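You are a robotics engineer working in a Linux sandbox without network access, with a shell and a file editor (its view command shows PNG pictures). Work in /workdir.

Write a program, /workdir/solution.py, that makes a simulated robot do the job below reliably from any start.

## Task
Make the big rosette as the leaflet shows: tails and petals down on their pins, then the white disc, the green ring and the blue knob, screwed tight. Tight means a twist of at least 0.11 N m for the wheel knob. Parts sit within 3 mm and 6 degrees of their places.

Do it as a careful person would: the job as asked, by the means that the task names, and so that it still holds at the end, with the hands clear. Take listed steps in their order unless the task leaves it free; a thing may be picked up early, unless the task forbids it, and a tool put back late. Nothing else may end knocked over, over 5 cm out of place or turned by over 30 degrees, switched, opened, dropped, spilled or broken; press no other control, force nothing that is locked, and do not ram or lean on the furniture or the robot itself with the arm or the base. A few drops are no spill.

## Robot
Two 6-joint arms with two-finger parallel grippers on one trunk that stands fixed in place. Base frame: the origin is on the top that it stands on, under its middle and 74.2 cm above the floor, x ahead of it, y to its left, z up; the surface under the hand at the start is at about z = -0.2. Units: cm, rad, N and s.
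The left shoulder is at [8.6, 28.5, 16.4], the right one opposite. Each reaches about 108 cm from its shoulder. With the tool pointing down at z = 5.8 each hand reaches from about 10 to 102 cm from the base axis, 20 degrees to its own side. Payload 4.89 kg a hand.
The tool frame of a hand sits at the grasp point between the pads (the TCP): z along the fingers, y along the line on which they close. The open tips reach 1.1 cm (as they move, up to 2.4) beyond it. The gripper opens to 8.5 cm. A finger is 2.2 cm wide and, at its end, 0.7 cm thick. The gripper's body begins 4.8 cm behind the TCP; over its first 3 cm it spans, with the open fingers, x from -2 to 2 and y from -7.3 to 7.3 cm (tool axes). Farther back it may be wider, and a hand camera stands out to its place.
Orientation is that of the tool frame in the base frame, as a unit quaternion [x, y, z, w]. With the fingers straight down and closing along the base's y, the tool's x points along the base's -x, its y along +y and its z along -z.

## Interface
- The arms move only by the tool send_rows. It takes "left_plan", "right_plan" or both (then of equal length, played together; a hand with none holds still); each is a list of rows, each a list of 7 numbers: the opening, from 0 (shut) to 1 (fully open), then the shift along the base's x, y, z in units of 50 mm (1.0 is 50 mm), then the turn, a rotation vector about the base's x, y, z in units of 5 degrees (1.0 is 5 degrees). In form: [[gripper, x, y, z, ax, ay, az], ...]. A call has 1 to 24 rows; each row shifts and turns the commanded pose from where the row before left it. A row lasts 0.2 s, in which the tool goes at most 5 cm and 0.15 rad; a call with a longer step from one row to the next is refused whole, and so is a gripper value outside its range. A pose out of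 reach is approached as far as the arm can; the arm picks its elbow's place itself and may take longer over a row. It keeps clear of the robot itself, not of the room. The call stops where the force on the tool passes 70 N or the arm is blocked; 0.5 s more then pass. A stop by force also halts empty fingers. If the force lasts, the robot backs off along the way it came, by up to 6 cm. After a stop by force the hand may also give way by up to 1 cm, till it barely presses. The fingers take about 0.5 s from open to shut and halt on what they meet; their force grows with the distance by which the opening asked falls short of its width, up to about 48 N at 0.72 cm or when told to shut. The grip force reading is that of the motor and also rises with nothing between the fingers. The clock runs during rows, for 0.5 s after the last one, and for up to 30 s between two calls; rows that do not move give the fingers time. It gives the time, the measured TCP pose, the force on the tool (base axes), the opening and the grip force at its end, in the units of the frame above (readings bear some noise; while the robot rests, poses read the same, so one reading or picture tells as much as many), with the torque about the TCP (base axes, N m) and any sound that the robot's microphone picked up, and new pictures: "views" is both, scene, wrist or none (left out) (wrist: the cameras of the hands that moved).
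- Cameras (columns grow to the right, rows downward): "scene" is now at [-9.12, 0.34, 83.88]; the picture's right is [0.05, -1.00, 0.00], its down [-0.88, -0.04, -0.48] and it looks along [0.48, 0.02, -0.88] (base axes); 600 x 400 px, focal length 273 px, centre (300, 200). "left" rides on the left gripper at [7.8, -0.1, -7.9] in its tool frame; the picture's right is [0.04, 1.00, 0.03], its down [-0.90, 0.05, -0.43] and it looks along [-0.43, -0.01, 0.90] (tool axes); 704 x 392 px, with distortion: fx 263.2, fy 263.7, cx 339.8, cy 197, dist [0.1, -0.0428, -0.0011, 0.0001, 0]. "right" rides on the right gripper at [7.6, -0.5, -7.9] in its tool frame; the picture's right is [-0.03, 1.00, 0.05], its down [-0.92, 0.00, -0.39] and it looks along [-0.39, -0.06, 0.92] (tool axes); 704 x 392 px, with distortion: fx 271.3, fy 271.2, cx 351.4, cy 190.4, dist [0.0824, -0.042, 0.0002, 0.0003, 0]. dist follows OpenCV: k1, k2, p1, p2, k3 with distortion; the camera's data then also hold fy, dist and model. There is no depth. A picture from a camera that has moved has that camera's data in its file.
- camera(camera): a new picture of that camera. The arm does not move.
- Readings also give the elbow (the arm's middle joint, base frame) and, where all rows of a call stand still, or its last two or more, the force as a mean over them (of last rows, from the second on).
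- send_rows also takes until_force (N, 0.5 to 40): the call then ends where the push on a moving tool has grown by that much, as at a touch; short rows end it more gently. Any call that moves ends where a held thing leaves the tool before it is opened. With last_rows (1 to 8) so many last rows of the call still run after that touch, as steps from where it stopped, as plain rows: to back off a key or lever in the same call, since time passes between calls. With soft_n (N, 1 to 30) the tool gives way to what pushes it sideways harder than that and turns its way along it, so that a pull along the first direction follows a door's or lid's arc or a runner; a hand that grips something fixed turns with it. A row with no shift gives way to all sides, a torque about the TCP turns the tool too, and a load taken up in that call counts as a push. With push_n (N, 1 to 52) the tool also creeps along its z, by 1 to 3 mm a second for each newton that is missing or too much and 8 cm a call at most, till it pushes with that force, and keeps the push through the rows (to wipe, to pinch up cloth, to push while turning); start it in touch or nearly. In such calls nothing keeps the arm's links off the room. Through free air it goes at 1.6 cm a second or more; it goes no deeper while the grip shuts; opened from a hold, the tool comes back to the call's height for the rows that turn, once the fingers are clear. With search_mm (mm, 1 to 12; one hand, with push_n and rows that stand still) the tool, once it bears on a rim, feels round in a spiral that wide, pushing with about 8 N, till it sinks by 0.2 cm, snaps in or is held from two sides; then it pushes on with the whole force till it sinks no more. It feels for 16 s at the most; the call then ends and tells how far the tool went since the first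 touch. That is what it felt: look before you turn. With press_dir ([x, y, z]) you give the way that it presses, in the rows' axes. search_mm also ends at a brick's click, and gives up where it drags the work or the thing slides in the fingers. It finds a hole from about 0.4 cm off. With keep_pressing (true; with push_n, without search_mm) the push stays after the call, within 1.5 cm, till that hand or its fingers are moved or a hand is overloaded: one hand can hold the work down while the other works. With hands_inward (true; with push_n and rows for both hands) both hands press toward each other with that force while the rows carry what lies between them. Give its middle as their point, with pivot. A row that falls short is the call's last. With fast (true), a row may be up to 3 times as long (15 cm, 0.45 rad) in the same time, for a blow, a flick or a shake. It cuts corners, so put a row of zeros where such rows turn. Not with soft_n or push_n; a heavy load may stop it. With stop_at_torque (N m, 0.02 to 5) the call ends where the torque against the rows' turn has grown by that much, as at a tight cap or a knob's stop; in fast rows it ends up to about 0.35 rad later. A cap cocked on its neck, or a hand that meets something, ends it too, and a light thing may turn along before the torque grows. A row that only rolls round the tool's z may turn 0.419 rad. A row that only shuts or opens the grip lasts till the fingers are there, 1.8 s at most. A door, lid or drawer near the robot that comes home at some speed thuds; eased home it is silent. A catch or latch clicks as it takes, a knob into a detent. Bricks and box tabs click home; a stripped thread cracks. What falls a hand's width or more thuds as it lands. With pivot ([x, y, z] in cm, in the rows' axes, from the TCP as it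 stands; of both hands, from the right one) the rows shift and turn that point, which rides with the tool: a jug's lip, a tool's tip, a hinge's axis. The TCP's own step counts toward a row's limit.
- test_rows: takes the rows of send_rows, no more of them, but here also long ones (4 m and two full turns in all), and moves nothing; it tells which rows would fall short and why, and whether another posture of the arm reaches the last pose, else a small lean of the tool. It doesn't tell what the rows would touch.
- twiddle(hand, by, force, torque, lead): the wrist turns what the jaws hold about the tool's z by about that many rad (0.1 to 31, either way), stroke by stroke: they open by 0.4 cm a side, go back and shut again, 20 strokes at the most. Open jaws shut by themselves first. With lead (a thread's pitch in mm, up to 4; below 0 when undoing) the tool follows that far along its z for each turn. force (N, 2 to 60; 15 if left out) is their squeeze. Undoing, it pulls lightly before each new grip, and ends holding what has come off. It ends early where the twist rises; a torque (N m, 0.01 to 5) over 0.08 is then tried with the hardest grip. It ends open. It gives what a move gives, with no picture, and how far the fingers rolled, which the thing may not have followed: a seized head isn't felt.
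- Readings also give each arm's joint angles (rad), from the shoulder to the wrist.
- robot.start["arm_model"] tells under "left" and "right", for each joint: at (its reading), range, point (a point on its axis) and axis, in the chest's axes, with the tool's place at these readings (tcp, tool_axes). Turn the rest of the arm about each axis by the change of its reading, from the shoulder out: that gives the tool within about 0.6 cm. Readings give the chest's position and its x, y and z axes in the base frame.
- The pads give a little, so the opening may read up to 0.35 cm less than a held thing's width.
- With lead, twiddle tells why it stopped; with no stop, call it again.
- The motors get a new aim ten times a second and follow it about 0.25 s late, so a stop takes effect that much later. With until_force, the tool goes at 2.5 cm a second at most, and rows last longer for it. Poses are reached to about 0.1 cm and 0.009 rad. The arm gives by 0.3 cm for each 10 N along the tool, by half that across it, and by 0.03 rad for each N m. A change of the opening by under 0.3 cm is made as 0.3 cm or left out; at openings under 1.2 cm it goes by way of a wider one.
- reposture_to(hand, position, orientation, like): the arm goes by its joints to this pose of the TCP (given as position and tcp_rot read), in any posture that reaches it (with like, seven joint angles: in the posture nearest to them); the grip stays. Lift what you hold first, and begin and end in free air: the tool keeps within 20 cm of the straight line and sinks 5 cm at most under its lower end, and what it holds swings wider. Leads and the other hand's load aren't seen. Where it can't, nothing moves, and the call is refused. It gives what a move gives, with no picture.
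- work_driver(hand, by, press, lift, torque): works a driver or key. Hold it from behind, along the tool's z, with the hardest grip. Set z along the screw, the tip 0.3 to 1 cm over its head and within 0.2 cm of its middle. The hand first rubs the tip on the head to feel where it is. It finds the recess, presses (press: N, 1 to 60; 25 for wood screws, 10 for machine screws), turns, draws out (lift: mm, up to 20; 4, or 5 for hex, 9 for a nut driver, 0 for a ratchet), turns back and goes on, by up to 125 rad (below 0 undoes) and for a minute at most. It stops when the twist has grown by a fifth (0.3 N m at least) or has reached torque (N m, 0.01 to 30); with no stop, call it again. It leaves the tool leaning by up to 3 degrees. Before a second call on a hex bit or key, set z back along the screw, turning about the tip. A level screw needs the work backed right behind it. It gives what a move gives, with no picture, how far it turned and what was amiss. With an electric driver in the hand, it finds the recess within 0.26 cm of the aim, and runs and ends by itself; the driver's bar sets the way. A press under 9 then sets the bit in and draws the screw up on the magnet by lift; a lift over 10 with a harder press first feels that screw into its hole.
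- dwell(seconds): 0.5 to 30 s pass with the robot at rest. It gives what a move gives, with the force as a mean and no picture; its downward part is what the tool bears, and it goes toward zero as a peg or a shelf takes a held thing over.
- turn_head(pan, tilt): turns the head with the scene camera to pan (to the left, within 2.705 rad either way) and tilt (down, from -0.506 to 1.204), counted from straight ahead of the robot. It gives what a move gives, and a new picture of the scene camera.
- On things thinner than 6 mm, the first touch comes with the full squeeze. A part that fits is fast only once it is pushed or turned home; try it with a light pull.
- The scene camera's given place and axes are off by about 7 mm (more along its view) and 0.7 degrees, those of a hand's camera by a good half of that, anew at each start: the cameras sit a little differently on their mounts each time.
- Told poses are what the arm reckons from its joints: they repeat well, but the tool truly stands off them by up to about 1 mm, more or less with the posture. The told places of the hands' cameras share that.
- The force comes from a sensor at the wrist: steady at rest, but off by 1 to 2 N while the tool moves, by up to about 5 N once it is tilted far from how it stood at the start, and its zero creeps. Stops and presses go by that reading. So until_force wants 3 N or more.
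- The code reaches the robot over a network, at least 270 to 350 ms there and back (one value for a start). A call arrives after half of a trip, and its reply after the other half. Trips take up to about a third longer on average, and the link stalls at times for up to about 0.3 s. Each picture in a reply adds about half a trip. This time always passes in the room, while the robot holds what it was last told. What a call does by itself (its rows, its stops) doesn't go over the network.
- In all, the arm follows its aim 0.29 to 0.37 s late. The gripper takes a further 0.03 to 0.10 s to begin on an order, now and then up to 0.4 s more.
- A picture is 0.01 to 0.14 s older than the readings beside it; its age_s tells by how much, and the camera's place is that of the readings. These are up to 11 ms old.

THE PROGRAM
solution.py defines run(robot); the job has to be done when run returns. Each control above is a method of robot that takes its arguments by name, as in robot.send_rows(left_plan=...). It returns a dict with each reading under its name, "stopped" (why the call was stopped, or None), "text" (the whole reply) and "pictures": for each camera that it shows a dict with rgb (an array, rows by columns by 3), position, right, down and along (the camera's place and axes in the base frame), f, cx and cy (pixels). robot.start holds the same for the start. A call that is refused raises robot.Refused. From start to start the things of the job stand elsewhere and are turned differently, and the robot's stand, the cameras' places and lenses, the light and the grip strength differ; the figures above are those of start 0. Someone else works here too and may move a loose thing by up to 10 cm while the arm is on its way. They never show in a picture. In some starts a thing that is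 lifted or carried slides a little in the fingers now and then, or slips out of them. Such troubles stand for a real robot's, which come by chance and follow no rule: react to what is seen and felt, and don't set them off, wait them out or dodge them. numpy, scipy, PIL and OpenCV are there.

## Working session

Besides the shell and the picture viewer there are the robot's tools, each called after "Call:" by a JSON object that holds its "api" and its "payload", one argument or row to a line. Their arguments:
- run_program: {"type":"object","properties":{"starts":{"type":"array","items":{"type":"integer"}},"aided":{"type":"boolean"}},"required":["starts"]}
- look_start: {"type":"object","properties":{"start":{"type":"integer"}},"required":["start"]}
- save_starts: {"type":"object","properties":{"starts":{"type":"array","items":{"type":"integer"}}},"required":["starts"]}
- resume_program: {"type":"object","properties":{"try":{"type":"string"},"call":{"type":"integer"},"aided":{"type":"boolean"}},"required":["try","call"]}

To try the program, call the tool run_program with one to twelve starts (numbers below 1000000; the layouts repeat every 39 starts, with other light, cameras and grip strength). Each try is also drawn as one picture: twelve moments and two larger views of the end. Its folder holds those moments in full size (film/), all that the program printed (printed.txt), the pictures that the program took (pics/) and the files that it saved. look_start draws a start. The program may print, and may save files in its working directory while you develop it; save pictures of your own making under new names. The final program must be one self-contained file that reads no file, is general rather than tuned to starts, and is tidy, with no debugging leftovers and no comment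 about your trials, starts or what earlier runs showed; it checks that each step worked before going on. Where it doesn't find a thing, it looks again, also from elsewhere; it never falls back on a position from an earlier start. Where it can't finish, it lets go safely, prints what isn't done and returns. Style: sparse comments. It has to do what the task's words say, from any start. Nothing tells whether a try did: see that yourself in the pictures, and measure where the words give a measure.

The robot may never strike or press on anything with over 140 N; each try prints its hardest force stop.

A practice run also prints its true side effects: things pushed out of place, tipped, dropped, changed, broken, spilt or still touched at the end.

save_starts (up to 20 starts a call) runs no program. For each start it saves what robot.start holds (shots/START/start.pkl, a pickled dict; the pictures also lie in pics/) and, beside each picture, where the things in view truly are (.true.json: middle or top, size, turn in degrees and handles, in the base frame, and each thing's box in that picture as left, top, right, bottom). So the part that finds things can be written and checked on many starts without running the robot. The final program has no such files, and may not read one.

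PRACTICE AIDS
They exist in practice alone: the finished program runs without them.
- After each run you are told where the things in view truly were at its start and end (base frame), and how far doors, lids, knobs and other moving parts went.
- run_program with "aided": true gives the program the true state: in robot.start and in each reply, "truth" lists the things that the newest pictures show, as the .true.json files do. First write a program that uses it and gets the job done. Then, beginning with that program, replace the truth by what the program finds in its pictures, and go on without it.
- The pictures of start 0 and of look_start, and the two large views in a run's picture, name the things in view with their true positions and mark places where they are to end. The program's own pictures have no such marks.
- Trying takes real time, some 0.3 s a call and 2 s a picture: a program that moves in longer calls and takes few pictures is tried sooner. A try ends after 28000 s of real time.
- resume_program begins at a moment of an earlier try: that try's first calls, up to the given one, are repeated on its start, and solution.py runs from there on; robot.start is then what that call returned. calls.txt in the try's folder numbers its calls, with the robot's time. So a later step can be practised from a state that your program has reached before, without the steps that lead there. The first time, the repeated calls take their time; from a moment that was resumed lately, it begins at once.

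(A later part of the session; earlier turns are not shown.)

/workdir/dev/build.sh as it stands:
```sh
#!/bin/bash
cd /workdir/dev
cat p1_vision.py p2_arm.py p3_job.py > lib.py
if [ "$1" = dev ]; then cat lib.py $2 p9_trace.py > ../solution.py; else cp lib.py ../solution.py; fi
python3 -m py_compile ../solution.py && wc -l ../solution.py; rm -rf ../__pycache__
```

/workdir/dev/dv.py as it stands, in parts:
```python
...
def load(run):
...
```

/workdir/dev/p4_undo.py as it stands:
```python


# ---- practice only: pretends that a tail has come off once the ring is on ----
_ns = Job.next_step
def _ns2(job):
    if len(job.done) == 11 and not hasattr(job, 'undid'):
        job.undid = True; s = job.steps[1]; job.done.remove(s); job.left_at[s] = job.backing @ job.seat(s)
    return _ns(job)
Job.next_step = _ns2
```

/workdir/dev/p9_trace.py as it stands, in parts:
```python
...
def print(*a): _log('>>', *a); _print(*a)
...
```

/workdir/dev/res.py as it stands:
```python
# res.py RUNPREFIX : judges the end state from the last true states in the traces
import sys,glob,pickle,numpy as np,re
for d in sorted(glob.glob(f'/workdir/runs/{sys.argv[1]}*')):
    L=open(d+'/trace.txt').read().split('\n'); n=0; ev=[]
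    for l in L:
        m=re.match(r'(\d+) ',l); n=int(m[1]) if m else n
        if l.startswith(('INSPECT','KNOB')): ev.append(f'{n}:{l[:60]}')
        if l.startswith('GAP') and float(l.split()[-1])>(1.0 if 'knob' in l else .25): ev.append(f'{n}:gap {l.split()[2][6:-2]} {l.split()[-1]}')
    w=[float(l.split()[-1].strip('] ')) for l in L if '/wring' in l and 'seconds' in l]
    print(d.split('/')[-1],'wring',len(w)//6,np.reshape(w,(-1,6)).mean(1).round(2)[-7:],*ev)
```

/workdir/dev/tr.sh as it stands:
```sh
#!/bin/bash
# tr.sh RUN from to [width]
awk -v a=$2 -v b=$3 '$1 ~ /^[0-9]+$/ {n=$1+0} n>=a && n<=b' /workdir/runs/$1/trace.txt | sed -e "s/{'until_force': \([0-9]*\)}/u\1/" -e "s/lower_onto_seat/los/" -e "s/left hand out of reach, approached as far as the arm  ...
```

Call:
{"api": "run_program", "payload": {
  "starts": [48,49,50,51,52,53,54,55,56,57,58],
  "aided": true
}}

```text
start 48: the program ran to its end; ended at 1076 s after 443 calls; force stops 0; side effects: none; picture: runs/036_start48/film.png
truly, at the start (base frame, cm): rosette backing middle [35.6, 9.2, 1.9], turned 110.0 degrees; rosette petal middle [31.8, -19.7, 1.0], turned -76.0 degrees; rosette petal middle [34.3, -31.8, 1.0], turned 101.0 degrees; rosette petal middle [40.0, -18.5, 1.0], turned -109.0 degrees; rosette petal middle [41.9, -29.0, 1.0], turned 87.0 degrees; rosette petal middle [46.3, -13.6, 1.0], turned 110.0 degrees; rosette petal middle [49.4, -26.2, 1.0], turned -76.0 degrees; rosette tail middle [26.2, 44.7, 1.2], turned -3.0 degrees; rosette tail middle [23.7, 32.0, 1.2], turned -144.0 degrees; rosette tail middle [23.2, 39.1, 1.2], turned -174.0 degrees; rosette disc middle [37.3, 40.5, 0.8], turned -16.0 degrees; rosette ring middle [40.6, 29.0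, 0.5], turned 84.0 degrees; wheel knob middle [22.9, 24.1, 0.7], turned -105.0 degrees; big rosette leaflet middle [61.0, 11.6, 12.8], turned -83.0 degrees; petal tray middle [40.6, -23.0, 0.2], turned -76.0 degrees; rosette parts tray middle [31.8, 35.1, 0.3], turned -85.0 degrees
truly, at the end (base frame, cm): rosette backing middle [35.7, 8.6, 1.9], turned 107.0 degrees; rosette petal middle [27.6, 6.2, 1.5], turned -163.0 degrees; rosette petal middle [36.0, 4.2, 1.5], turned -43.0 degrees; rosette petal middle [28.8, 11.1, 1.5], turned 136.0 degrees; rosette petal middle [33.7, 12.4, 1.5], turned 73.0 degrees; rosette petal middle [37.2, 9.0, 1.5], turned 15.0 degrees; rosette petal middle [31.4, 2.8, 1.5], turned -100.0 degrees; rosette tail middle [44.0, 7.2, 0.7], turned 3.0 degrees; rosette tail middle [43.4, 11.0, 0.7], turned 17.0 degrees; rosette tail middle [41.9, 14.4, 0.7], turned 31.0 degrees; rosette disc middle [32.4, 7.6, 2.6], turned -131.0 degrees; rosette ring middle [32.4, 7.7, 2.8], turned -13.0 degrees; wheel knob middle [32.4, 7.6, 4.0], turned 107.0 degrees; petal tray middle [40.6, -23.0, 0.2], turned -76.0 degrees; big rosette leaflet middle [61.0, 11.6, 12.8], turned -83.0 degrees; rosette parts tray middle [31.8, 35.1, 0.3], turned -85.0 degrees
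@ 120 the petal is not on its seat
@ 272 the knob has to be laid aside first
calls 443 cpu 30

start 49: the program ran to its end; ended at 1186 s after 481 calls; force stops 0; side effects: none; picture: runs/036_start49/film.png
truly, at the start (base frame, cm): rosette backing middle [38.3, 16.8, 1.5], turned -84.0 degrees; rosette petal middle [27.3, -11.4, 0.6], turned 92.0 degrees; rosette petal middle [28.6, -20.0, 0.6], turned -85.0 degrees; rosette petal middle [37.3, -10.5, 0.6], turned 88.0 degrees; rosette petal middle [37.0, -20.8, 0.6], turned 144.0 degrees; rosette petal middle [45.6, -5.5, 0.6], turned -78.0 degrees; rosette petal middle [45.8, -18.5, 0.6], turned -85.0 degrees; rosette tail middle [23.8, 53.1, 0.6], turned -154.0 degrees; rosette tail middle [25.8, 47.4, 0.6], turned -171.0 degrees; rosette tail middle [26.7, 41.6, 0.6], turned -171.0 degrees; rosette disc middle [37.4, 52.9, 0.3], turned 140.0 degrees; rosette ring middle [40.6, 36.6, 0.0], turned -27.0 degrees; wheel knob middle [23.0, 35.9, 0.2], turned -89.0 degrees; big rosette leaflet middle [61.2, 17.6, 12.3], turned -88.0 degrees; petal tray middle [36.8, -13.7, -0.2], turned -85.0 degrees; rosette parts tray middle [32.8, 44.4, -0.2], turned -81.0 degrees
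truly, at the end (base frame, cm): rosette backing middle [37.7, 16.9, 1.5], turned -88.0 degrees; rosette petal middle [44.1, 12.6, 1.1], turned -57.0 degrees; rosette petal middle [38.6, 21.6, 1.1], turned 122.0 degrees; rosette petal middle [39.0, 12.4, 1.1], turned -114.0 degrees; rosette petal middle [46.6, 17.2, 1.1], turned 1.0 degrees; rosette petal middle [43.9, 21.7, 1.1], turned 60.0 degrees; rosette petal middle [36.0, 16.9, 1.1], turned -178.0 degrees; rosette tail middle [29.6, 20.7, 0.3], turned 167.0 degrees; rosette tail middle [29.2, 16.7, 0.3], turned -179.0 degrees; rosette tail middle [29.8, 12.8, 0.3], turned -164.0 degrees; rosette disc middle [41.3, 17.1, 2.3], turned 4.0 degrees; rosette ring middle [41.4, 17.1, 2.6], turned 156.0 degrees; wheel knob middle [41.3, 17.1, 3.8], turned 111.0 degrees; big rosette leaflet middle [61.2, 17.6, 12.3], turned -88.0 degrees; petal tray middle [36.8, -13.7, -0.2], turned -85.0 degrees; rosette parts tray middle [32.8, 44.4, -0.2], turned -81.0 degrees
@ 285 the knob has to be laid aside first
calls 481 cpu 29

start 50: the program ran to its end; ended at 1126 s after 481 calls; force stops 0; side effects: none; picture: runs/036_start50/film.png
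truly, at the start (base frame, cm): rosette backing middle [35.3, 7.7, 1.8], turned -31.0 degrees; rosette petal middle [29.3, -16.6, 1.0], turned -89.0 degrees; rosette petal middle [29.6, -26.8, 1.0], turned -89.0 degrees; rosette petal middle [37.4, -14.6, 1.0], turned -79.0 degrees; rosette petal middle [38.1, -26.6, 1.0], turned -89.0 degrees; rosette petal middle [46.8, -17.3, 1.0], turned 82.0 degrees; rosette petal middle [46.7, -26.3, 1.0], turned -89.0 degrees; rosette tail middle [27.7, 44.2, 1.1], turned 175.0 degrees; rosette tail middle [27.2, 38.1, 1.1], turned 175.0 degrees; rosette tail middle [28.5, 32.2, 1.1], turned 3.0 degrees; rosette disc middle [41.8, 37.8, 0.7], turned -75.0 degrees; rosette ring middle [41.0, 26.1, 0.4], turned -84.0 degrees; wheel knob middle [23.7, 23.6, 0.6], turned 0.0 degrees; petal tray middle [38.0, -21.5, 0.2], turned -89.0 degrees; big rosette leaflet middle [63.1, 10.0, 12.8], turned -88.0 degrees; rosette parts tray middle [33.6, 33.4, 0.2], turned -95.0 degrees
truly, at the end (base frame, cm): rosette backing middle [35.1, 6.6, 1.8], turned -34.0 degrees; rosette petal middle [39.3, 5.0, 1.4], turned -61.0 degrees; rosette petal middle [42.0, 9.0, 1.4], turned -5.0 degrees; rosette petal middle [39.9, 13.5, 1.4], turned 54.0 degrees; rosette petal middle [34.9, 13.9, 1.4], turned 114.0 degrees; rosette petal middle [32.0, 9.8, 1.4], turned 174.0 degrees; rosette petal middle [34.2, 5.3, 1.4], turned -125.0 degrees; rosette tail middle [27.8, 2.4, 0.6], turned -138.0 degrees; rosette tail middle [30.7, -0.1, 0.6], turned -123.0 degrees; rosette tail middle [34.0, -1.8, 0.6], turned -111.0 degrees; rosette disc middle [37.0, 9.4, 2.5], turned 161.0 degrees; rosette ring middle [36.9, 9.4, 2.8], turned 176.0 degrees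; wheel knob middle [37.0, 9.4, 3.9], turned -78.0 degrees; petal tray middle [38.0, -21.5, 0.2], turned -89.0 degrees; big rosette leaflet middle [63.1, 10.0, 12.8], turned -88.0 degrees; rosette parts tray middle [33.6, 33.4, 0.2], turned -95.0 degrees
@ 60 the left arm is held up
calls 481 cpu 26

start 51: the program ran to its end; ended at 1162 s after 480 calls; force stops 0; side effects: none; picture: runs/036_start51/film.png
truly, at the start (base frame, cm): rosette backing middle [29.1, -2.0, 2.0], turned -19.0 degrees; rosette petal middle [27.8, -25.5, 1.1], turned -68.0 degrees; rosette petal middle [26.4, -38.2, 1.1], turned 157.0 degrees; rosette petal middle [37.7, -26.9, 1.1], turned -88.0 degrees; rosette petal middle [36.3, -37.2, 1.1], turned -87.0 degrees; rosette petal middle [44.9, -26.3, 1.1], turned -66.0 degrees; rosette petal middle [45.4, -37.9, 1.1], turned 45.0 degrees; rosette tail middle [36.2, 28.3, 1.2], turned -34.0 degrees; rosette tail middle [39.9, 33.4, 1.2], turned 160.0 degrees; rosette tail middle [40.5, 39.8, 1.2], turned 162.0 degrees; rosette disc middle [52.8, 29.4, 0.9], turned -150.0 degrees; rosette ring middle [48.1, 15.8, 0.5], turned 86.0 degrees; wheel knob middle [24.0, 22.4, 0.2], turned -172.0 degrees; rosette parts tray middle [44.9, 27.2, 0.3], turned -110.0 degrees; big rosette leaflet middle [65.6, -1.2, 12.8], turned -95.0 degrees; petal tray middle [36.5, -30.8, 0.3], turned -93.0 degrees
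truly, at the end (base frame, cm): rosette backing middle [29.0, -1.6, 2.0], turned -22.0 degrees; rosette petal middle [35.5, 2.3, 1.5], turned 7.0 degrees; rosette petal middle [33.6, -2.3, 1.5], turned -49.0 degrees; rosette petal middle [32.4, 6.4, 1.5], turned 67.0 degrees; rosette petal middle [25.2, 1.0, 1.5], turned -173.0 degrees; rosette petal middle [27.2, 5.8, 1.5], turned 126.0 degrees; rosette petal middle [28.3, -3.1, 1.5], turned -113.0 degrees; rosette tail middle [22.4, -7.4, 0.7], turned -126.0 degrees; rosette tail middle [25.8, -9.4, 0.7], turned -112.0 degrees; rosette tail middle [29.6, -10.4, 0.7], turned -99.0 degrees; rosette disc middle [30.3, 1.7, 2.7], turned 105.0 degrees; rosette ring middle [30.3, 1.7, 3.0], turned -70.0 degrees; wheel knob middle [30.4, 1.7, 4.2], turned 143.0 degrees; petal tray middle [36.5, -30.8, 0.3], turned -93.0 degrees; big rosette leaflet middle [65.6, -1.2, 12.8], turned -95.0 degrees; rosette parts tray middle [44.9, 27.2, 0.3], turned -110.0 degrees
@ 110 the petal has to be laid aside first
calls 480 cpu 26

start 52: the program ran to its end; ended at 1269 s after 495 calls; force stops 0; side effects: none; picture: runs/036_start52/film.png
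truly, at the start (base frame, cm): rosette backing middle [35.4, 5.5, 1.6], turned 39.0 degrees; rosette petal middle [27.1, -19.0, 1.0], turned -50.0 degrees; rosette petal middle [28.8, -28.9, 1.0], turned -128.0 degrees; rosette petal middle [36.2, -16.6, 1.0], turned -83.0 degrees; rosette petal middle [37.5, -26.9, 1.0], turned -83.0 degrees; rosette petal middle [44.0, -14.5, 1.0], turned -55.0 degrees; rosette petal middle [46.9, -23.8, 1.0], turned -66.0 degrees; rosette tail middle [25.7, 45.7, 0.9], turned -176.0 degrees; rosette tail middle [25.3, 39.8, 0.9], turned 10.0 degrees; rosette tail middle [26.0, 33.2, 0.9], turned -6.0 degrees; rosette disc middle [39.4, 44.5, 0.5], turned -108.0 degrees; rosette ring middle [39.7, 29.3, 0.2], turned 155.0 degrees; wheel knob middle [22.2, 24.9, 0.4], turned -13.0 degrees; big rosette leaflet middle [60.5, 11.8, 12.6], turned -86.0 degrees; rosette parts tray middle [33.0, 36.3, 0.0], turned -86.0 degrees; petal tray middle [36.9, -21.8, 0.1], turned -83.0 degrees
truly, at the end (base frame, cm): rosette backing middle [35.7, 5.3, 1.6], turned 35.0 degrees; rosette petal middle [35.8, 12.5, 1.2], turned 63.0 degrees; rosette petal middle [38.6, 8.5, 1.2], turned 4.0 degrees; rosette petal middle [30.9, 12.2, 1.2], turned 125.0 degrees; rosette petal middle [31.7, 3.7, 1.2], turned -112.0 degrees; rosette petal middle [28.8, 7.7, 1.2], turned -175.0 degrees; rosette petal middle [36.5, 4.1, 1.2], turned -53.0 degrees; rosette tail middle [36.9, -2.9, 0.4], turned -70.0 degrees; rosette tail middle [40.2, -1.2, 0.4], turned -55.0 degrees; rosette tail middle [43.0, 1.4, 0.4], turned -42.0 degrees; rosette disc middle [33.6, 8.1, 2.3], turned 127.0 degrees; rosette ring middle [33.6, 8.2, 2.6], turned 68.0 degrees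; wheel knob middle [33.7, 8.1, 3.7], turned 138.0 degrees; petal tray middle [36.9, -21.7, 0.1], turned -83.0 degrees; big rosette leaflet middle [60.5, 11.8, 12.6], turned -86.0 degrees; rosette parts tray middle [33.0, 36.3, 0.0], turned -86.0 degrees
@ 272 something is in the way of the fingers
@ 281 something is in the way of the fingers
@ 293 the knob has to be laid aside first
calls 495 cpu 26

start 53: the program ran to its end; ended at 1132 s after 485 calls; force stops 0; side effects: none; picture: runs/036_start53/film.png
truly, at the start (base frame, cm): rosette backing middle [31.4, 15.2, 1.4], turned -104.0 degrees; rosette petal middle [27.2, -8.4, 0.7], turned -84.0 degrees; rosette petal middle [27.9, -15.7, 0.7], turned 57.0 degrees; rosette petal middle [35.9, -4.1, 0.7], turned -98.0 degrees; rosette petal middle [36.0, -17.2, 0.7], turned -88.0 degrees; rosette petal middle [43.6, -5.6, 0.7], turned -88.0 degrees; rosette petal middle [44.1, -16.9, 0.7], turned -88.0 degrees; rosette tail middle [26.5, 55.4, 0.6], turned -178.0 degrees; rosette tail middle [27.4, 50.5, 0.6], turned 19.0 degrees; rosette tail middle [25.7, 43.8, 0.6], turned 23.0 degrees; rosette disc middle [38.9, 52.7, 0.3], turned -133.0 degrees; rosette ring middle [39.3, 41.7, 0.0], turned -15.0 degrees; wheel knob middle [25.3, 35.5, 0.2], turned -105.0 degrees; big rosette leaflet middle [60.0, 21.2, 12.4], turned -87.0 degrees; petal tray middle [35.8, -11.6, -0.1], turned -88.0 degrees; rosette parts tray middle [33.2, 46.3, -0.2], turned -88.0 degrees
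truly, at the end (base frame, cm): rosette backing middle [32.0, 15.4, 1.4], turned -108.0 degrees; rosette petal middle [39.9, 12.7, 1.0], turned -20.0 degrees; rosette petal middle [34.3, 19.2, 1.0], turned 100.0 degrees; rosette petal middle [31.5, 11.1, 1.0], turned -139.0 degrees; rosette petal middle [30.5, 16.0, 1.0], turned 160.0 degrees; rosette petal middle [38.9, 17.6, 1.0], turned 40.0 degrees; rosette petal middle [36.3, 9.6, 1.0], turned -75.0 degrees; rosette tail middle [26.1, 21.3, 0.2], turned 148.0 degrees; rosette tail middle [24.5, 18.0, 0.2], turned 161.0 degrees; rosette tail middle [23.7, 14.3, 0.2], turned 176.0 degrees; rosette disc middle [35.1, 14.4, 2.1], turned 87.0 degrees; rosette ring middle [35.2, 14.4, 2.4], turned -136.0 degrees; wheel knob middle [35.2, 14.4, 3.5], turned 149.0 degrees; petal tray middle [35.8, -11.6, -0.1], turned -88.0 degrees; big rosette leaflet middle [60.0, 21.2, 12.4], turned -87.0 degrees; rosette parts tray middle [33.2, 46.3, -0.2], turned -88.0 degrees
@ 282 the knob has to be laid aside first
calls 485 cpu 27

start 54: the program ran to its end; ended at 1166 s after 468 calls; force stops 0; side effects: none; picture: runs/036_start54/film.png
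truly, at the start (base frame, cm): rosette backing middle [36.8, 4.0, 1.5], turned -7.0 degrees; rosette petal middle [31.3, -19.2, 0.8], turned -89.0 degrees; rosette petal middle [32.0, -31.2, 0.8], turned -88.0 degrees; rosette petal middle [39.5, -19.1, 0.8], turned -89.0 degrees; rosette petal middle [40.2, -27.7, 0.8], turned -56.0 degrees; rosette petal middle [47.7, -18.9, 0.8], turned -89.0 degrees; rosette petal middle [47.8, -31.6, 0.8], turned -98.0 degrees; rosette tail middle [31.8, 37.0, 0.8], turned -169.0 degrees; rosette tail middle [33.0, 42.2, 0.8], turned -174.0 degrees; rosette tail middle [30.5, 31.6, 0.8], turned 176.0 degrees; rosette disc middle [44.6, 38.5, 0.4], turned -29.0 degrees; rosette ring middle [42.5, 27.1, 0.1], turned 111.0 degrees; wheel knob middle [35.1, 23.4, 0.4], turned 3.0 degrees; petal tray middle [39.6, -24.3, 0.0], turned -89.0 degrees; big rosette leaflet middle [63.6, 6.9, 12.5], turned -89.0 degrees; rosette parts tray middle [36.6, 32.8, -0.1], turned -94.0 degrees
truly, at the end (base frame, cm): rosette backing middle [36.3, 3.7, 1.5], turned -10.0 degrees; rosette petal middle [40.6, 3.8, 1.1], turned -41.0 degrees; rosette petal middle [41.5, 8.6, 1.1], turned 18.0 degrees; rosette petal middle [37.7, 11.9, 1.1], turned 83.0 degrees; rosette petal middle [33.2, 10.3, 1.1], turned 140.0 degrees; rosette petal middle [35.9, 2.2, 1.1], turned -102.0 degrees; rosette petal middle [32.2, 5.5, 1.1], turned -162.0 degrees; rosette tail middle [31.3, -3.0, 0.3], turned -113.0 degrees; rosette tail middle [34.9, -4.1, 0.3], turned -101.0 degrees; rosette tail middle [38.7, -4.3, 0.3], turned -86.0 degrees; rosette disc middle [37.0, 7.0, 2.2], turned -139.0 degrees; rosette ring middle [37.1, 7.0, 2.5], turned 10.0 degrees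; wheel knob middle [36.9, 7.1, 3.6], turned 69.0 degrees; rosette parts tray middle [36.6, 32.8, 0.0], turned -94.0 degrees; big rosette leaflet middle [63.6, 6.9, 12.5], turned -89.0 degrees; petal tray middle [39.6, -24.3, 0.0], turned -89.0 degrees
@ 170 the petal has to be laid aside first
@ 235 the petal is not on its seat
@ 300 the rosette cannot be held still
@ 301 the rosette cannot be held still
calls 468 cpu 28

start 55: the program ran to its end; ended at 1117 s after 442 calls; force stops 0; side effects: none; picture: runs/036_start55/film.png
truly, at the start (base frame, cm): rosette backing middle [31.8, 3.4, 2.0], turned 26.0 degrees; rosette petal middle [28.5, -22.5, 1.1], turned -95.0 degrees; rosette petal middle [28.5, -34.7, 1.1], turned -94.0 degrees; rosette petal middle [36.8, -23.2, 1.1], turned -95.0 degrees; rosette petal middle [35.9, -32.9, 1.1], turned -124.0 degrees; rosette petal middle [44.8, -23.1, 1.1], turned 103.0 degrees; rosette petal middle [45.1, -34.1, 1.1], turned 88.0 degrees; rosette tail middle [34.6, 39.2, 1.1], turned 167.0 degrees; rosette tail middle [33.3, 33.7, 1.1], turned 167.0 degrees; rosette tail middle [32.1, 28.2, 1.1], turned 167.0 degrees; rosette disc middle [45.1, 31.5, 0.8], turned -12.0 degrees; rosette ring middle [41.9, 21.4, 0.5], turned 144.0 degrees; wheel knob middle [29.9, 18.8, 0.7], turned 37.0 degrees; big rosette leaflet middle [64.0, -0.5, 12.8], turned -96.0 degrees; rosette parts tray middle [38.7, 28.5, 0.3], turned -103.0 degrees; petal tray middle [36.4, -29.1, 0.3], turned -95.0 degrees
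truly, at the end (base frame, cm): rosette backing middle [31.8, 3.1, 2.0], turned 22.0 degrees; rosette petal middle [27.4, 2.3, 1.5], turned -125.0 degrees; rosette petal middle [32.3, 1.6, 1.5], turned -68.0 degrees; rosette petal middle [25.4, 7.1, 1.5], turned 171.0 degrees; rosette petal middle [35.5, 5.6, 1.5], turned -9.0 degrees; rosette petal middle [33.7, 10.3, 1.5], turned 50.0 degrees; rosette petal middle [28.6, 11.1, 1.5], turned 111.0 degrees; rosette tail middle [31.0, -5.5, 0.7], turned -83.0 degrees; rosette tail middle [34.8, -4.5, 0.7], turned -69.0 degrees; rosette tail middle [38.1, -2.7, 0.7], turned -55.0 degrees; rosette disc middle [30.4, 6.4, 2.7], turned -110.0 degrees; rosette ring middle [30.5, 6.3, 2.9], turned 56.0 degrees; wheel knob middle [30.5, 6.4, 4.1], turned 101.0 degrees; rosette parts tray middle [38.7, 28.5, 0.3], turned -103.0 degrees; petal tray middle [36.4, -29.1, 0.3], turned -95.0 degrees; big rosette leaflet middle [64.0, -0.5, 12.8], turned -96.0 degrees
calls 442 cpu 24

start 56: the program ran to its end; ended at 1065 s after 436 calls; force stops 0; side effects: none; picture: runs/036_start56/film.png
truly, at the start (base frame, cm): rosette backing middle [38.1, 8.6, 1.6], turned -99.0 degrees; rosette petal middle [28.3, -16.6, 0.9], turned -95.0 degrees; rosette petal middle [27.4, -27.6, 0.9], turned -95.0 degrees; rosette petal middle [36.7, -17.3, 0.9], turned -81.0 degrees; rosette petal middle [35.8, -28.4, 0.9], turned -95.0 degrees; rosette petal middle [45.1, -18.1, 0.9], turned 85.0 degrees; rosette petal middle [44.7, -28.0, 0.9], turned -115.0 degrees; rosette tail middle [39.3, 42.1, 0.8], turned -6.0 degrees; rosette tail middle [34.8, 37.8, 0.8], turned -26.0 degrees; rosette disc middle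 [51.3, 42.5, 0.5], turned 159.0 degrees; rosette ring middle [44.9, 27.7, 0.2], turned -14.0 degrees; wheel knob middle [35.4, 28.9, 0.4], turned 114.0 degrees; big rosette leaflet middle [64.8, 6.2, 12.5], turned -97.0 degrees; petal tray middle [36.2, -22.9, 0.0], turned -95.0 degrees; rosette parts tray middle [43.0, 36.8, 0.0], turned -108.0 degrees
truly, at the end (base frame, cm): rosette backing middle [38.6, 9.0, 1.6], turned -103.0 degrees; rosette petal middle [43.4, 3.5, 1.1], turned -69.0 degrees; rosette petal middle [46.7, 7.1, 1.1], turned -12.0 degrees; rosette petal middle [38.5, 4.6, 1.1], turned -133.0 degrees; rosette petal middle [45.3, 11.8, 1.1], turned 45.0 degrees; rosette petal middle [37.0, 9.4, 1.1], turned 165.0 degrees; rosette petal middle [40.5, 13.0, 1.1], turned 105.0 degrees; rosette tail middle [32.1, 14.4, 0.4], turned 152.0 degrees; rosette tail middle [30.7, 10.8, 0.4], turned 166.0 degrees; rosette tail middle [30.4, 7.0, 0.4], turned -180.0 degrees; rosette disc middle [41.8, 8.2, 2.3], turned 39.0 degrees; rosette ring middle [41.9, 8.2, 2.5], turned -154.0 degrees; wheel knob middle [41.9, 8.2, 3.7], turned 180.0 degrees; big rosette leaflet middle [64.8, 6.2, 12.5], turned -97.0 degrees; petal tray middle [36.2, -22.9, 0.0], turned -95.0 degrees; rosette parts tray middle [43.0, 36.8, 0.0], turned -108.0 degrees
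calls 436 cpu 24

start 57: the program ran to its end; ended at 1233 s after 475 calls; force stops 0; side effects: none; picture: runs/036_start57/film.png
truly, at the start (base frame, cm): rosette backing middle [33.2, 5.0, 1.6], turned 87.0 degrees; rosette petal middle [26.1, -20.2, 0.9], turned -91.0 degrees; rosette petal middle [25.2, -30.2, 0.9], turned -105.0 degrees; rosette petal middle [35.0, -21.2, 0.9], turned -125.0 degrees; rosette petal middle [33.9, -29.9, 0.9], turned 59.0 degrees; rosette petal middle [43.0, -22.3, 0.9], turned -82.0 degrees; rosette petal middle [43.9, -30.0, 0.9], turned 95.0 degrees; rosette tail middle [27.2, 38.7, 0.9], turned -174.0 degrees; rosette tail middle [28.8, 43.3, 0.9], turned 172.0 degrees; rosette tail middle [25.9, 33.2, 0.9], turned -10.0 degrees; rosette disc middle [39.9, 40.0, 0.5], turned 82.0 degrees; rosette ring middle [36.5, 25.2, 0.2], turned 71.0 degrees; wheel knob middle [24.8, 27.2, 0.4], turned 161.0 degrees; big rosette leaflet middle [60.6, 8.9, 12.5], turned -88.0 degrees; petal tray middle [34.6, -25.5, 0.0], turned -91.0 degrees; rosette parts tray middle [33.4, 33.4, 0.1], turned -98.0 degrees
truly, at the end (base frame, cm): rosette backing middle [33.6, 5.1, 1.6], turned 84.0 degrees; rosette petal middle [28.3, 10.0, 1.2], turned 111.0 degrees; rosette petal middle [33.2, 9.4, 1.2], turned 52.0 degrees; rosette petal middle [25.3, 6.1, 1.2], turned 172.0 degrees; rosette petal middle [27.2, 1.5, 1.2], turned -129.0 degrees; rosette petal middle [35.1, 4.8, 1.2], turned -7.0 degrees; rosette petal middle [32.2, 1.0, 1.2], turned -63.0 degrees; rosette tail middle [40.6, 0.5, 0.4], turned -21.0 degrees; rosette tail middle [41.5, 4.1, 0.4], turned -8.0 degrees; rosette tail middle [41.4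, 7.9, 0.4], turned 6.0 degrees; rosette disc middle [30.1, 5.5, 2.3], turned -29.0 degrees; rosette ring middle [30.2, 5.5, 2.5], turned -97.0 degrees; wheel knob middle [30.2, 5.4, 3.7], turned -70.0 degrees; petal tray middle [34.6, -25.5, 0.0], turned -91.0 degrees; big rosette leaflet middle [60.6, 8.9, 12.5], turned -88.0 degrees; rosette parts tray middle [33.4, 33.4, 0.1], turned -98.0 degrees
@ 272 the knob has to be laid aside first
calls 475 cpu 27

start 58: the program ran to its end; ended at 1100 s after 445 calls; force stops 0; side effects: none; picture: runs/036_start58/film.png
truly, at the start (base frame, cm): rosette backing middle [37.7, 10.0, 1.5], turned -175.0 degrees; rosette petal middle [33.6, -20.9, 0.6], turned -82.0 degrees; rosette petal middle [34.6, -30.6, 0.6], turned -78.0 degrees; rosette petal middle [40.9, -17.3, 0.6], turned 124.0 degrees; rosette petal middle [42.6, -29.0, 0.6], turned -78.0 degrees; rosette petal middle [49.2, -19.7, 0.6], turned 45.0 degrees; rosette petal middle [51.5, -28.4, 0.6], turned 74.0 degrees; rosette tail middle [29.3, 39.9, 0.7], turned 175.0 degrees; rosette tail middle [28.8, 34.3, 0.7], turned 175.0 degrees; rosette disc middle [43.7, 38.1, 0.4], turned 43.0 degrees; rosette ring middle [43.2, 27.6, 0.1], turned -137.0 degrees; wheel knob middle [26.3, 25.1, 0.3], turned 167.0 degrees; big rosette leaflet middle [64.0, 8.7, 12.4], turned -88.0 degrees; petal tray middle [41.6, -23.9, -0.2], turned -78.0 degrees; rosette parts tray middle [35.2, 35.5, -0.1], turned -95.0 degrees; white t-shirt middle [43.5, -48.0, 2.3], its own corners (two of the hem, then the upper outer ends) [[35.6, -48.7, -0.7], [42.8, -47.6, -0.7], [48.8, -57.6, -0.8], [37.8, -40.4, -0.8]], the middle of its top edge [52.0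, -50.0, -0.4], 20% lying open
truly, at the end (base frame, cm): rosette backing middle [38.2, 5.8, 1.5], turned -180.0 degrees; rosette petal middle [38.3, 7.3, 1.0], turned 90.0 degrees; rosette petal middle [34.0, 4.9, 1.0], turned 147.0 degrees; rosette petal middle [38.4, -2.5, 1.0], turned -86.0 degrees; rosette petal middle [42.5, 4.8, 1.0], turned 29.0 degrees; rosette petal middle [33.9, -0.1, 1.0], turned -151.0 degrees; rosette petal middle [42.5, -0.1, 1.0], turned -30.0 degrees; rosette tail middle [41.9, 13.2, 0.3], turned 77.0 degrees; rosette tail middle [38.2, 13.7, 0.3], turned 89.0 degrees; rosette tail middle [34.4, 13.2, 0.3], turned 104.0 degrees; rosette disc middle [38.2, 2.4, 2.2], turned -67.0 degrees; rosette ring middle [38.3, 2.4, 2.4], turned 124.0 degrees; wheel knob middle [38.3, 2.4, 3.5], turned 115.0 degrees; petal tray middle [41.6, -23.9, -0.2], turned -78.0 degrees; big rosette leaflet middle [64.0, 8.7, 12.4], turned -88.0 degrees; white t-shirt middle [43.5, -48.0, 2.3], its own corners (two of the hem, then the upper outer ends) [[35.6, -48.7, -0.7], [42.8, -47.6, -0.7], [48.8, -57.6, -0.8], [37.8, -40.4, -0.8]], the middle of its top edge [52.0, -50.0, -0.4], 20% lying open
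calls 445 cpu 25
```

```bash
cd /workdir; python3 dev/res.py 036; echo; dev/tr.sh 036_start48 112 128 170; echo; dev/tr.sh 036_start50 56 66 170
```

```text
036_start48 wring 7 [0.01 0.02 0.04 0.08 0.1  0.19 0.21]
036_start49 wring 7 [0.06 0.1  0.12 0.13 0.18 0.22 0.32]
036_start50 wring 10 [0.12 0.13 0.17 0.15 0.16 0.28 0.35] 107:gap tail 0.9
036_start51 wring 10 [0.06 0.14 0.11 0.13 0.12 0.15 0.48]
036_start52 wring 8 [0.05 0.11 0.11 0.16 0.18 0.22 0.25]
036_start53 wring 12 [0.11 0.17 0.1  0.13 0.14 0.17 0.28]
036_start54 wring 9 [0.07 0.1  0.11 0.16 0.08 0.18 0.27]
036_start55 wring 8 [0.06 0.08 0.12 0.15 0.2  0.19 0.23]
036_start56 wring 8 [0.06 0.08 0.15 0.18 0.22 0.26 0.35]
036_start57 wring 8 [0.04 0.09 0.11 0.16 0.19 0.23 0.48]
036_start58 wring 8 [0.07 0.11 0.13 0.14 0.2  0.27 0.31]

112 t278 pick/look r u10 p [41.91,-28.15,8.16] w 4.45 F [0.0,-0.1,-0.2] M [0.03,0.0,0.01] 
   fit 200 pick/check_grip [112] share 1.00 at [41.86,-28.8,5.77] yaw 86.5 tilt 0.1 d [0.0,-0.05,0.01] [0.0,0.1,-0.3]
113 t284 los/line_up/look r  p [33.27,13.61,8.16] w 4.45 F [-0.1,-0.8,-0.4] M [0.13,-0.01,0.01] 
   fit 201 los/line_up/check_grip [113] share 0.99 at [33.15,12.94,5.84] yaw 80.4 tilt 0.1 d [-0.02,0.01,0.02] [0.0,-0.0,0.2]
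   fit 202 los/line_up/track_backing [113] share 0.96 at [32.36,8.07,-0.48] yaw 19.9 tilt 0.0 d [0.04,0.05,-0.02] [0.0,0.0,-0.2]
114 t286 los/line_up/look r u10 p [33.35,13.59,4.62] w 4.45 F [-0.1,-0.6,0.3] M [0.09,0.0,0.03] 
   fit 203 los/line_up/check_grip [114] share 0.98 at [33.25,12.94,2.27] yaw 79.8 tilt 0.2 d [-0.01,0.0,0.01] [0.0,0.3,-0.0]
   fit 204 los/line_up/track_backing [114] share 0.90 at [32.36,8.04,-0.48] yaw 19.8 tilt 0.0 d [-0.01,-0.03,0.0] [0.0,0.0,-0.1]
115 t288 los r u10 p [33.33,13.71,4.42] w 4.45 F [0.2,-0.1,0.1] M [0.02,0.03,0.03] 
116 t290 los/settle r  p [33.37,13.62,4.41] w 4.45 F [0.2,-0.2,0.3] M [0.03,0.02,0.02] 
117 t293 los/feel r u7 p [33.36,13.6,3.35] w 4.39 F [-0.1,-0.2,0.7] M [0.04,-0.01,0.03] {STOP row 15 (rig'}
   fit 205 los/check_grip [118] share 1.00 at [33.15,12.4,1.01] yaw 76.9 tilt 0.2 d [-0.57,0.01,0.01] [-0.0,0.3,-2.9]
GAP Step(colour='orange',kind='petal',seat=1) 0.01
119 t296 let_go/grip r  p [33.35,13.6,3.35] w 5.07 F [-0.4,-0.2,-0.1] M [0.03,-0.04,0.03] 
120 t298 let_go/look r u10 p [33.37,13.62,7.34] w 5.07 F [0.1,-0.2,-0.6] M [0.05,0.01,0.02] 
   fit 206 is_seated [120] share 0.84 at [33.12,12.42,1.02] yaw 78.6 tilt 0.0 d [-0.57,0.02,-0.01] [-0.0,0.0,-1.3]
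   WIDE 207 share 1.00 at [33.09,12.32,1.05] d [-0.67,0.04,0.02] [-0.5,1.2,-2.4]
!! SETBACK the petal is not on its seat
121 t300 free_hand r  p [33.34,13.59,8.99] w 5.07 F [-0.2,-0.5,-0.7] M [0.09,-0.02,0.01] 
122 t304 guesses/look_over/look r  p [38.12,12.33,19.0] w 5.07 F [-0.3,-0.1,-1.3] M [0.02,-0.04,0.01] 
123 t306 find/look_over/look r  p [38.12,12.35,14.03] w 5.07 F [-0.3,0.0,-0.1] M [0.01,-0.02,0.01] 
   fit 259 find/locate [123] share 1.00 at [33.12,12.31,1.09] yaw 77.2 tilt 3.7 d [-0.01,-0.01,0.04] [0.0,-0.0,0.2]
   fit 260 find/track_backing [123] share 0.96 at [32.18,7.39,-0.5] yaw 20.3 tilt 0.0 d [-0.38,-0.55,-0.02] [0.0,-0.0,0.5]
   fit 261 is_seated [123] share 1.00 at [33.11,12.33,1.01] yaw 77.8 tilt 0.0 d [0.01,-0.08,0.0] [0.0,0.0,-2.5]
124 t310 guesses/lookouts/look r  p [32.96,-23.99,31.98] w 5.07 F [0.3,-0.2,-0.5] M [0.04,0.05,-0.01] 
125 t314 find/look_over/look r  p [45.18,-18.37,13.97] w 5.07 F [-0.2,-0.5,0.4] M [0.07,-0.02,0.01] 
   fit 296 find/locate [125] share 0.94 at [39.99,-18.44,0.19] yaw -110.1 tilt 0.0 d [0.12,-0.08,0.15] [-0.0,-0.0,1.0]
126 choose_grasp/can_go every row is in reach
127 choose_grasp/can_go every row is in reach
128 t319 pick r  p [39.7,-19.03,10.5] w 5.37 F [0.7,0.4,0.3] M [-0.05,0.12,0.02] 

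56 t131 pick/take/feel l u4 p [26.65,38.19,3.4] w 3.12 F [0.5,-0.3,1.1] M [0.05,0.03,0.02] 
57 t132 take/squeeze/grip l  p [26.65,38.18,3.39] w 2.23 F [0.7,-0.4,1.2] M [0.06,0.03,0.02] 
58 t136 pick/look l u10 p [27.66,38.19,8.57] w 2.23 F [0.2,-0.1,-0.5] M [0.03,0.04,0.02] 
   fit 105 pick/check_grip [58] share 1.00 at [28.27,38.13,5.85] yaw 175.4 tilt 0.3 d [-0.1,0.06,-0.02] [-0.0,0.2,-0.2]
59 t142 los/line_up/look l  p [29.05,20.94,8.51] w 2.23 F [0.3,0.0,0.6] M [0.01,0.05,0.02] 
60 t145 los/line_up/look l  p [29.59,12.93,8.54] w 0.89 F [1.0,0.0,1.2] M [0.02,0.14,-0.01] {STOP row 11 (left hand): the held thing left the tool; the commanded pose is 
!! SETBACK the left arm is held up
61 t147 free_hand l u10 p [29.8,13.1,9.94] w 0.89 F [0.8,-0.1,0.4] M [0.03,0.12,-0.01] 
62 t148 free_hand/let_go/grip l  p [29.8,13.1,9.93] w 1.96 F [0.4,-0.3,0.5] M [0.05,0.06,-0.01] 
63 t151 free_hand/let_go/look l u10 p [30.36,13.57,13.87] w 1.96 F [0.1,-0.6,0.5] M [0.09,-0.01,0.01] 
64 t152 free_hand l  p [30.36,13.56,13.86] w 1.96 F [0.0,-0.7,0.6] M [0.12,-0.02,0.01] 
65 t155 guesses/look_over/look l  p [33.32,13.22,18.98] w 1.96 F [-0.6,0.0,-0.1] M [-0.02,-0.09,-0.02] 
66 t157 find/look_over/look l  p [29.59,8.24,14.01] w 1.96 F [0.4,0.0,1.1] M [0.0,0.05,0.02] 
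   fit 146 find/locate [66] share 1.00 at [24.59,8.25,-0.49] yaw 6.5 tilt 3.1 d [-0.03,-0.02,-0.02] [-0.0,-0.0,0.2]
   fit 147 find/track_backing [66] share 0.88 at [36.99,9.22,-0.53] yaw -121.4 tilt 0.0 d [0.01,-0.01,0.0] [-0.0,-0.0,-0.3]
```

View /workdir/runs/036_start58/film.png

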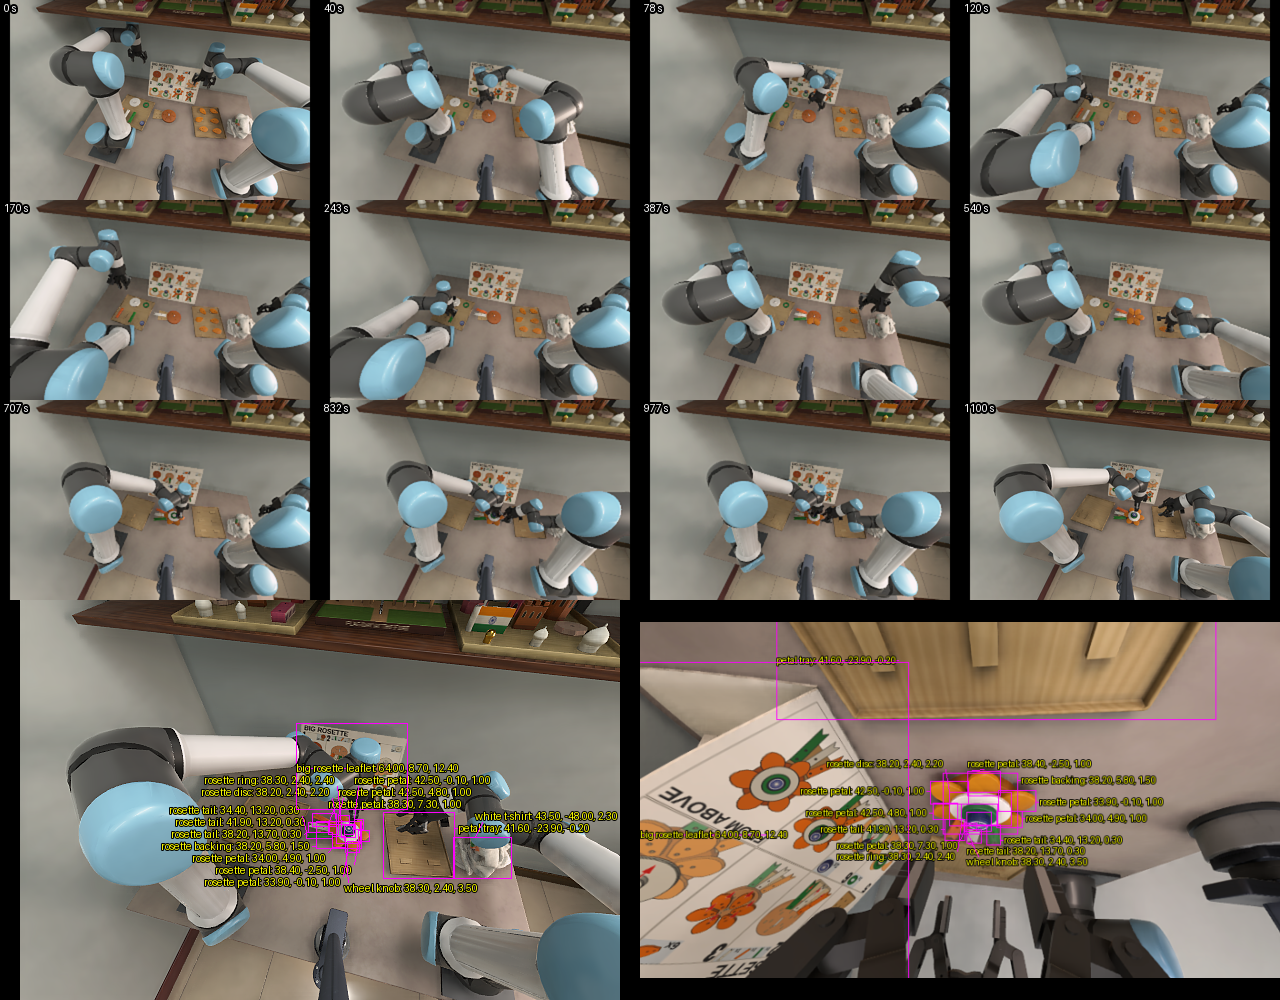

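```bash
cd /workdir; ls shots | tr '\n' ' '; python3 - <<'E'
import json,glob,collections
for d in sorted(glob.glob('shots/*'),key=lambda s:int(s.split('/')[-1])):
    seen={}
    for f in glob.glob(d+'/pics/*.true.json'):
        j=json.load(open(f))
        L=j if isinstance(j,list) else j.get('things') or j.get('truth') or list(j.values())[0]
        for t in L:
            n=t['name']
            if not any(k in n for k in('rosette','petal tray','wheel knob')): seen[n]=(t.get('centre') or t.get('middle') or t.get('top'),t.get('size'))
    print(d,seen)
E
dev/build.sh dev p4_undo.py
```

```text
0 1 10 11 12 13 14 15 16 17 18 19 2 3 4 5 6 7 8 9 shots/0 {'white t-shirt': ([42.9, -48.0, 3.0], None)}
shots/1 {}
shots/2 {}
shots/3 {}
shots/4 {}
shots/5 {}
shots/6 {}
shots/7 {}
shots/8 {}
shots/9 {}
shots/10 {}
shots/11 {}
shots/12 {}
shots/13 {}
shots/14 {}
shots/15 {}
shots/16 {}
shots/17 {}
shots/18 {}
shots/19 {}
1371 ../solution.py
```

Call:
{"api": "run_program", "payload": {
  "starts": [79,83,88],
  "aided": true
}}

```text
start 79: the program ran to its end; ended at 1368 s after 542 calls; force stops 0; side effects: none; picture: runs/037_start79/film.png
truly, at the start (base frame, cm): rosette backing middle [27.7, 2.9, 1.6], turned -57.0 degrees; rosette petal middle [29.2, -25.0, 0.9], turned -94.0 degrees; rosette petal middle [28.4, -35.3, 0.9], turned -94.0 degrees; rosette petal middle [37.5, -25.7, 0.9], turned -94.0 degrees; rosette petal middle [36.7, -35.9, 0.9], turned -94.0 degrees; rosette petal middle [45.7, -26.3, 0.9], turned -94.0 degrees; rosette petal middle [44.1, -37.1, 0.9], turned -78.0 degrees; rosette tail middle [31.6, 41.1, 1.0], turned 175.0 degrees; rosette tail middle [29.3, 35.7, 1.0], turned -9.0 degrees; rosette tail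 middle [30.5, 29.3, 1.0], turned 175.0 degrees; rosette disc middle [45.2, 34.2, 0.6], turned 44.0 degrees; rosette ring middle [44.2, 23.5, 0.3], turned 102.0 degrees; wheel knob middle [28.3, 22.2, 0.5], turned -13.0 degrees; big rosette leaflet middle [62.7, 1.9, 12.5], turned -91.0 degrees; rosette parts tray middle [37.2, 30.5, 0.1], turned -95.0 degrees; petal tray middle [37.1, -30.8, 0.1], turned -94.0 degrees
truly, at the end (base frame, cm): rosette backing middle [28.0, 3.5, 1.6], turned -61.0 degrees; rosette petal middle [31.0, 0.2, 1.2], turned -87.0 degrees; rosette petal middle [26.6, 2.8, 1.2], turned -151.0 degrees; rosette petal middle [35.3, 2.6, 1.2], turned -31.0 degrees; rosette petal middle [35.3, 7.7, 1.2], turned 31.0 degrees; rosette petal middle [26.6, 7.9, 1.2], turned 150.0 degrees; rosette petal middle [31.0, 10.3, 1.2], turned 91.0 degrees; rosette tail middle [19.4, 3.2, 0.4], turned -165.0 degrees; rosette tail middle [20.8, -0.4, 0.4], turned -151.0 degrees; rosette tail middle [23.1, -3.4, 0.4], turned -139.0 degrees; rosette disc middle [31.0, 5.3, 2.3], turned -114.0 degrees; rosette ring middle [30.9, 5.3, 2.6], turned 21.0 degrees; wheel knob middle [31.0, 5.2, 3.8], turned 143.0 degrees; petal tray middle [37.1, -30.8, 0.1], turned -94.0 degrees; rosette parts tray middle [37.2, 30.5, 0.1], turned -95.0 degrees; big rosette leaflet middle [62.7, 1.9, 12.5], turned -91.0 degrees
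@ 265 the ring has to be laid aside first
@ 283 the disc has to be laid aside first
@ 302 the petal has to be laid aside first
calls 542 cpu 35

start 83: the program ran to its end; ended at 1462 s after 593 calls; force stops 0; side effects: none; picture: runs/037_start83/film.png
truly, at the start (base frame, cm): rosette backing middle [34.8, 8.0, 2.1], turned -79.0 degrees; rosette petal middle [27.8, -14.6, 1.4], turned 81.0 degrees; rosette petal middle [26.7, -24.8, 1.4], turned -95.0 degrees; rosette petal middle [36.4, -15.5, 1.4], turned -128.0 degrees; rosette petal middle [35.3, -24.1, 1.4], turned 93.0 degrees; rosette petal middle [43.1, -15.7, 1.4], turned 76.0 degrees; rosette petal middle [42.7, -26.1, 1.4], turned -95.0 degrees; rosette tail middle [31.9, 45.2, 1.2], turned 143.0 degrees; rosette tail middle [33.3, 39.0, 1.2], turned 138.0 degrees; rosette tail middle [36.1, 49.3, 1.2], turned 138.0 degrees; rosette disc middle [47.5, 43.2, 1.0], turned -125.0 degrees; rosette ring middle [44.5, 30.3, 0.7], turned 143.0 degrees; wheel knob middle [28.0, 32.9, 0.9], turned 134.0 degrees; big rosette leaflet middle [62.3, 9.0, 13.0], turned -95.0 degrees; petal tray middle [35.2, -19.8, 0.5], turned -95.0 degrees; rosette parts tray middle [38.1, 39.1, 0.4], turned -107.0 degrees
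truly, at the end (base frame, cm): rosette backing middle [35.1, 8.3, 2.1], turned -85.0 degrees; rosette petal middle [43.7, 9.0, 1.7], turned 4.0 degrees; rosette petal middle [40.8, 13.2, 1.7], turned 64.0 degrees; rosette petal middle [35.7, 12.8, 1.7], turned 125.0 degrees; rosette petal middle [41.5, 4.4, 1.7], turned -56.0 degrees; rosette petal middle [36.6, 3.9, 1.7], turned -111.0 degrees; rosette petal middle [33.6, 8.2, 1.7], turned -175.0 degrees; rosette tail middle [27.1, 11.4, 0.9], turned 171.0 degrees; rosette tail middle [26.9, 7.5, 0.9], turned -175.0 degrees; rosette tail middle [27.8, 3.7, 0.9], turned -161.0 degrees; rosette disc middle [38.6, 8.6, 2.8], turned 78.0 degrees; rosette ring middle [38.6, 8.6, 3.1], turned -52.0 degrees; wheel knob middle [38.6, 8.6, 4.3], turned 135.0 degrees; petal tray middle [35.2, -19.8, 0.5], turned -95.0 degrees; big rosette leaflet middle [62.3, 9.0, 13.0], turned -95.0 degrees; rosette parts tray middle [38.1, 39.1, 0.4], turned -107.0 degrees
@ 283 the ring has to be laid aside first
@ 301 the disc has to be laid aside first
@ 319 the petal has to be laid aside first
@ 396 the knob has to be laid aside first
calls 593 cpu 35

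start 88: the program ran to its end; ended at 1809 s after 738 calls; force stops 0; side effects: none; picture: runs/037_start88/film.png
truly, at the start (base frame, cm): rosette backing middle [38.3, 16.8, 1.5], turned -84.0 degrees; rosette petal middle [27.3, -11.4, 0.6], turned 92.0 degrees; rosette petal middle [28.6, -20.0, 0.6], turned -85.0 degrees; rosette petal middle [37.3, -10.5, 0.6], turned 88.0 degrees; rosette petal middle [37.0, -20.8, 0.6], turned 144.0 degrees; rosette petal middle [45.6, -5.5, 0.6], turned -78.0 degrees; rosette petal middle [45.8, -18.5, 0.6], turned -85.0 degrees; rosette tail middle [23.8, 53.1, 0.6], turned -154.0 degrees; rosette tail middle [25.8, 47.4, 0.6], turned -171.0 degrees; rosette tail middle [26.7, 41.6, 0.6], turned -171.0 degrees; rosette disc middle [37.4, 52.9, 0.3], turned 140.0 degrees; rosette ring middle [40.6, 36.6, 0.0], turned -27.0 degrees; wheel knob middle [23.0, 35.9, 0.2], turned -89.0 degrees; big rosette leaflet middle [61.2, 17.6, 12.3], turned -88.0 degrees; petal tray middle [36.8, -13.7, -0.2], turned -85.0 degrees; rosette parts tray middle [32.8, 44.4, -0.2], turned -81.0 degrees
truly, at the end (base frame, cm): rosette backing middle [38.4, 17.1, 1.5], turned -89.0 degrees; rosette petal middle [39.3, 21.7, 1.1], turned 121.0 degrees; rosette petal middle [44.7, 12.6, 1.1], turned -60.0 degrees; rosette petal middle [44.5, 21.7, 1.1], turned 63.0 degrees; rosette petal middle [36.7, 17.1, 1.1], turned -179.0 degrees; rosette petal middle [39.6, 12.5, 1.1], turned -115.0 degrees; rosette petal middle [47.3, 17.1, 1.1], turned -2.0 degrees; rosette tail middle [30.3, 20.9, 0.3], turned 166.0 degrees; rosette tail middle [29.9, 17.0, 0.3], turned 180.0 degrees; rosette tail middle [30.5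, 13.0, 0.3], turned -166.0 degrees; rosette disc middle [42.0, 17.2, 2.3], turned 39.0 degrees; rosette ring middle [42.0, 17.2, 2.6], turned -165.0 degrees; wheel knob middle [42.1, 17.1, 3.8], turned 102.0 degrees; big rosette leaflet middle [61.2, 17.6, 12.3], turned -88.0 degrees; petal tray middle [36.8, -13.7, -0.2], turned -85.0 degrees; rosette parts tray middle [32.8, 44.4, -0.2], turned -81.0 degrees
@ 60 the tail has slipped out
@ 287 the ring has to be laid aside first
@ 305 the disc has to be laid aside first
@ 325 the petal has to be laid aside first
@ 328 the left arm is held up
@ 342 the petal is out of reach
@ 355 the petal has been moved
@ 367 the petal has been moved
@ 375 the petal has been moved
@ 387 the fingers have missed
@ 400 something is in the way of the fingers
@ 412 something is in the way of the fingers
@ 423 the petal is hemmed in
@ 434 something is in the way of the fingers
@ 445 something is in the way of the fingers
@ 456 something is in the way of the fingers
@ 468 the petal is hemmed in
@ 541 the knob has to be laid aside first
calls 738 cpu 58
```

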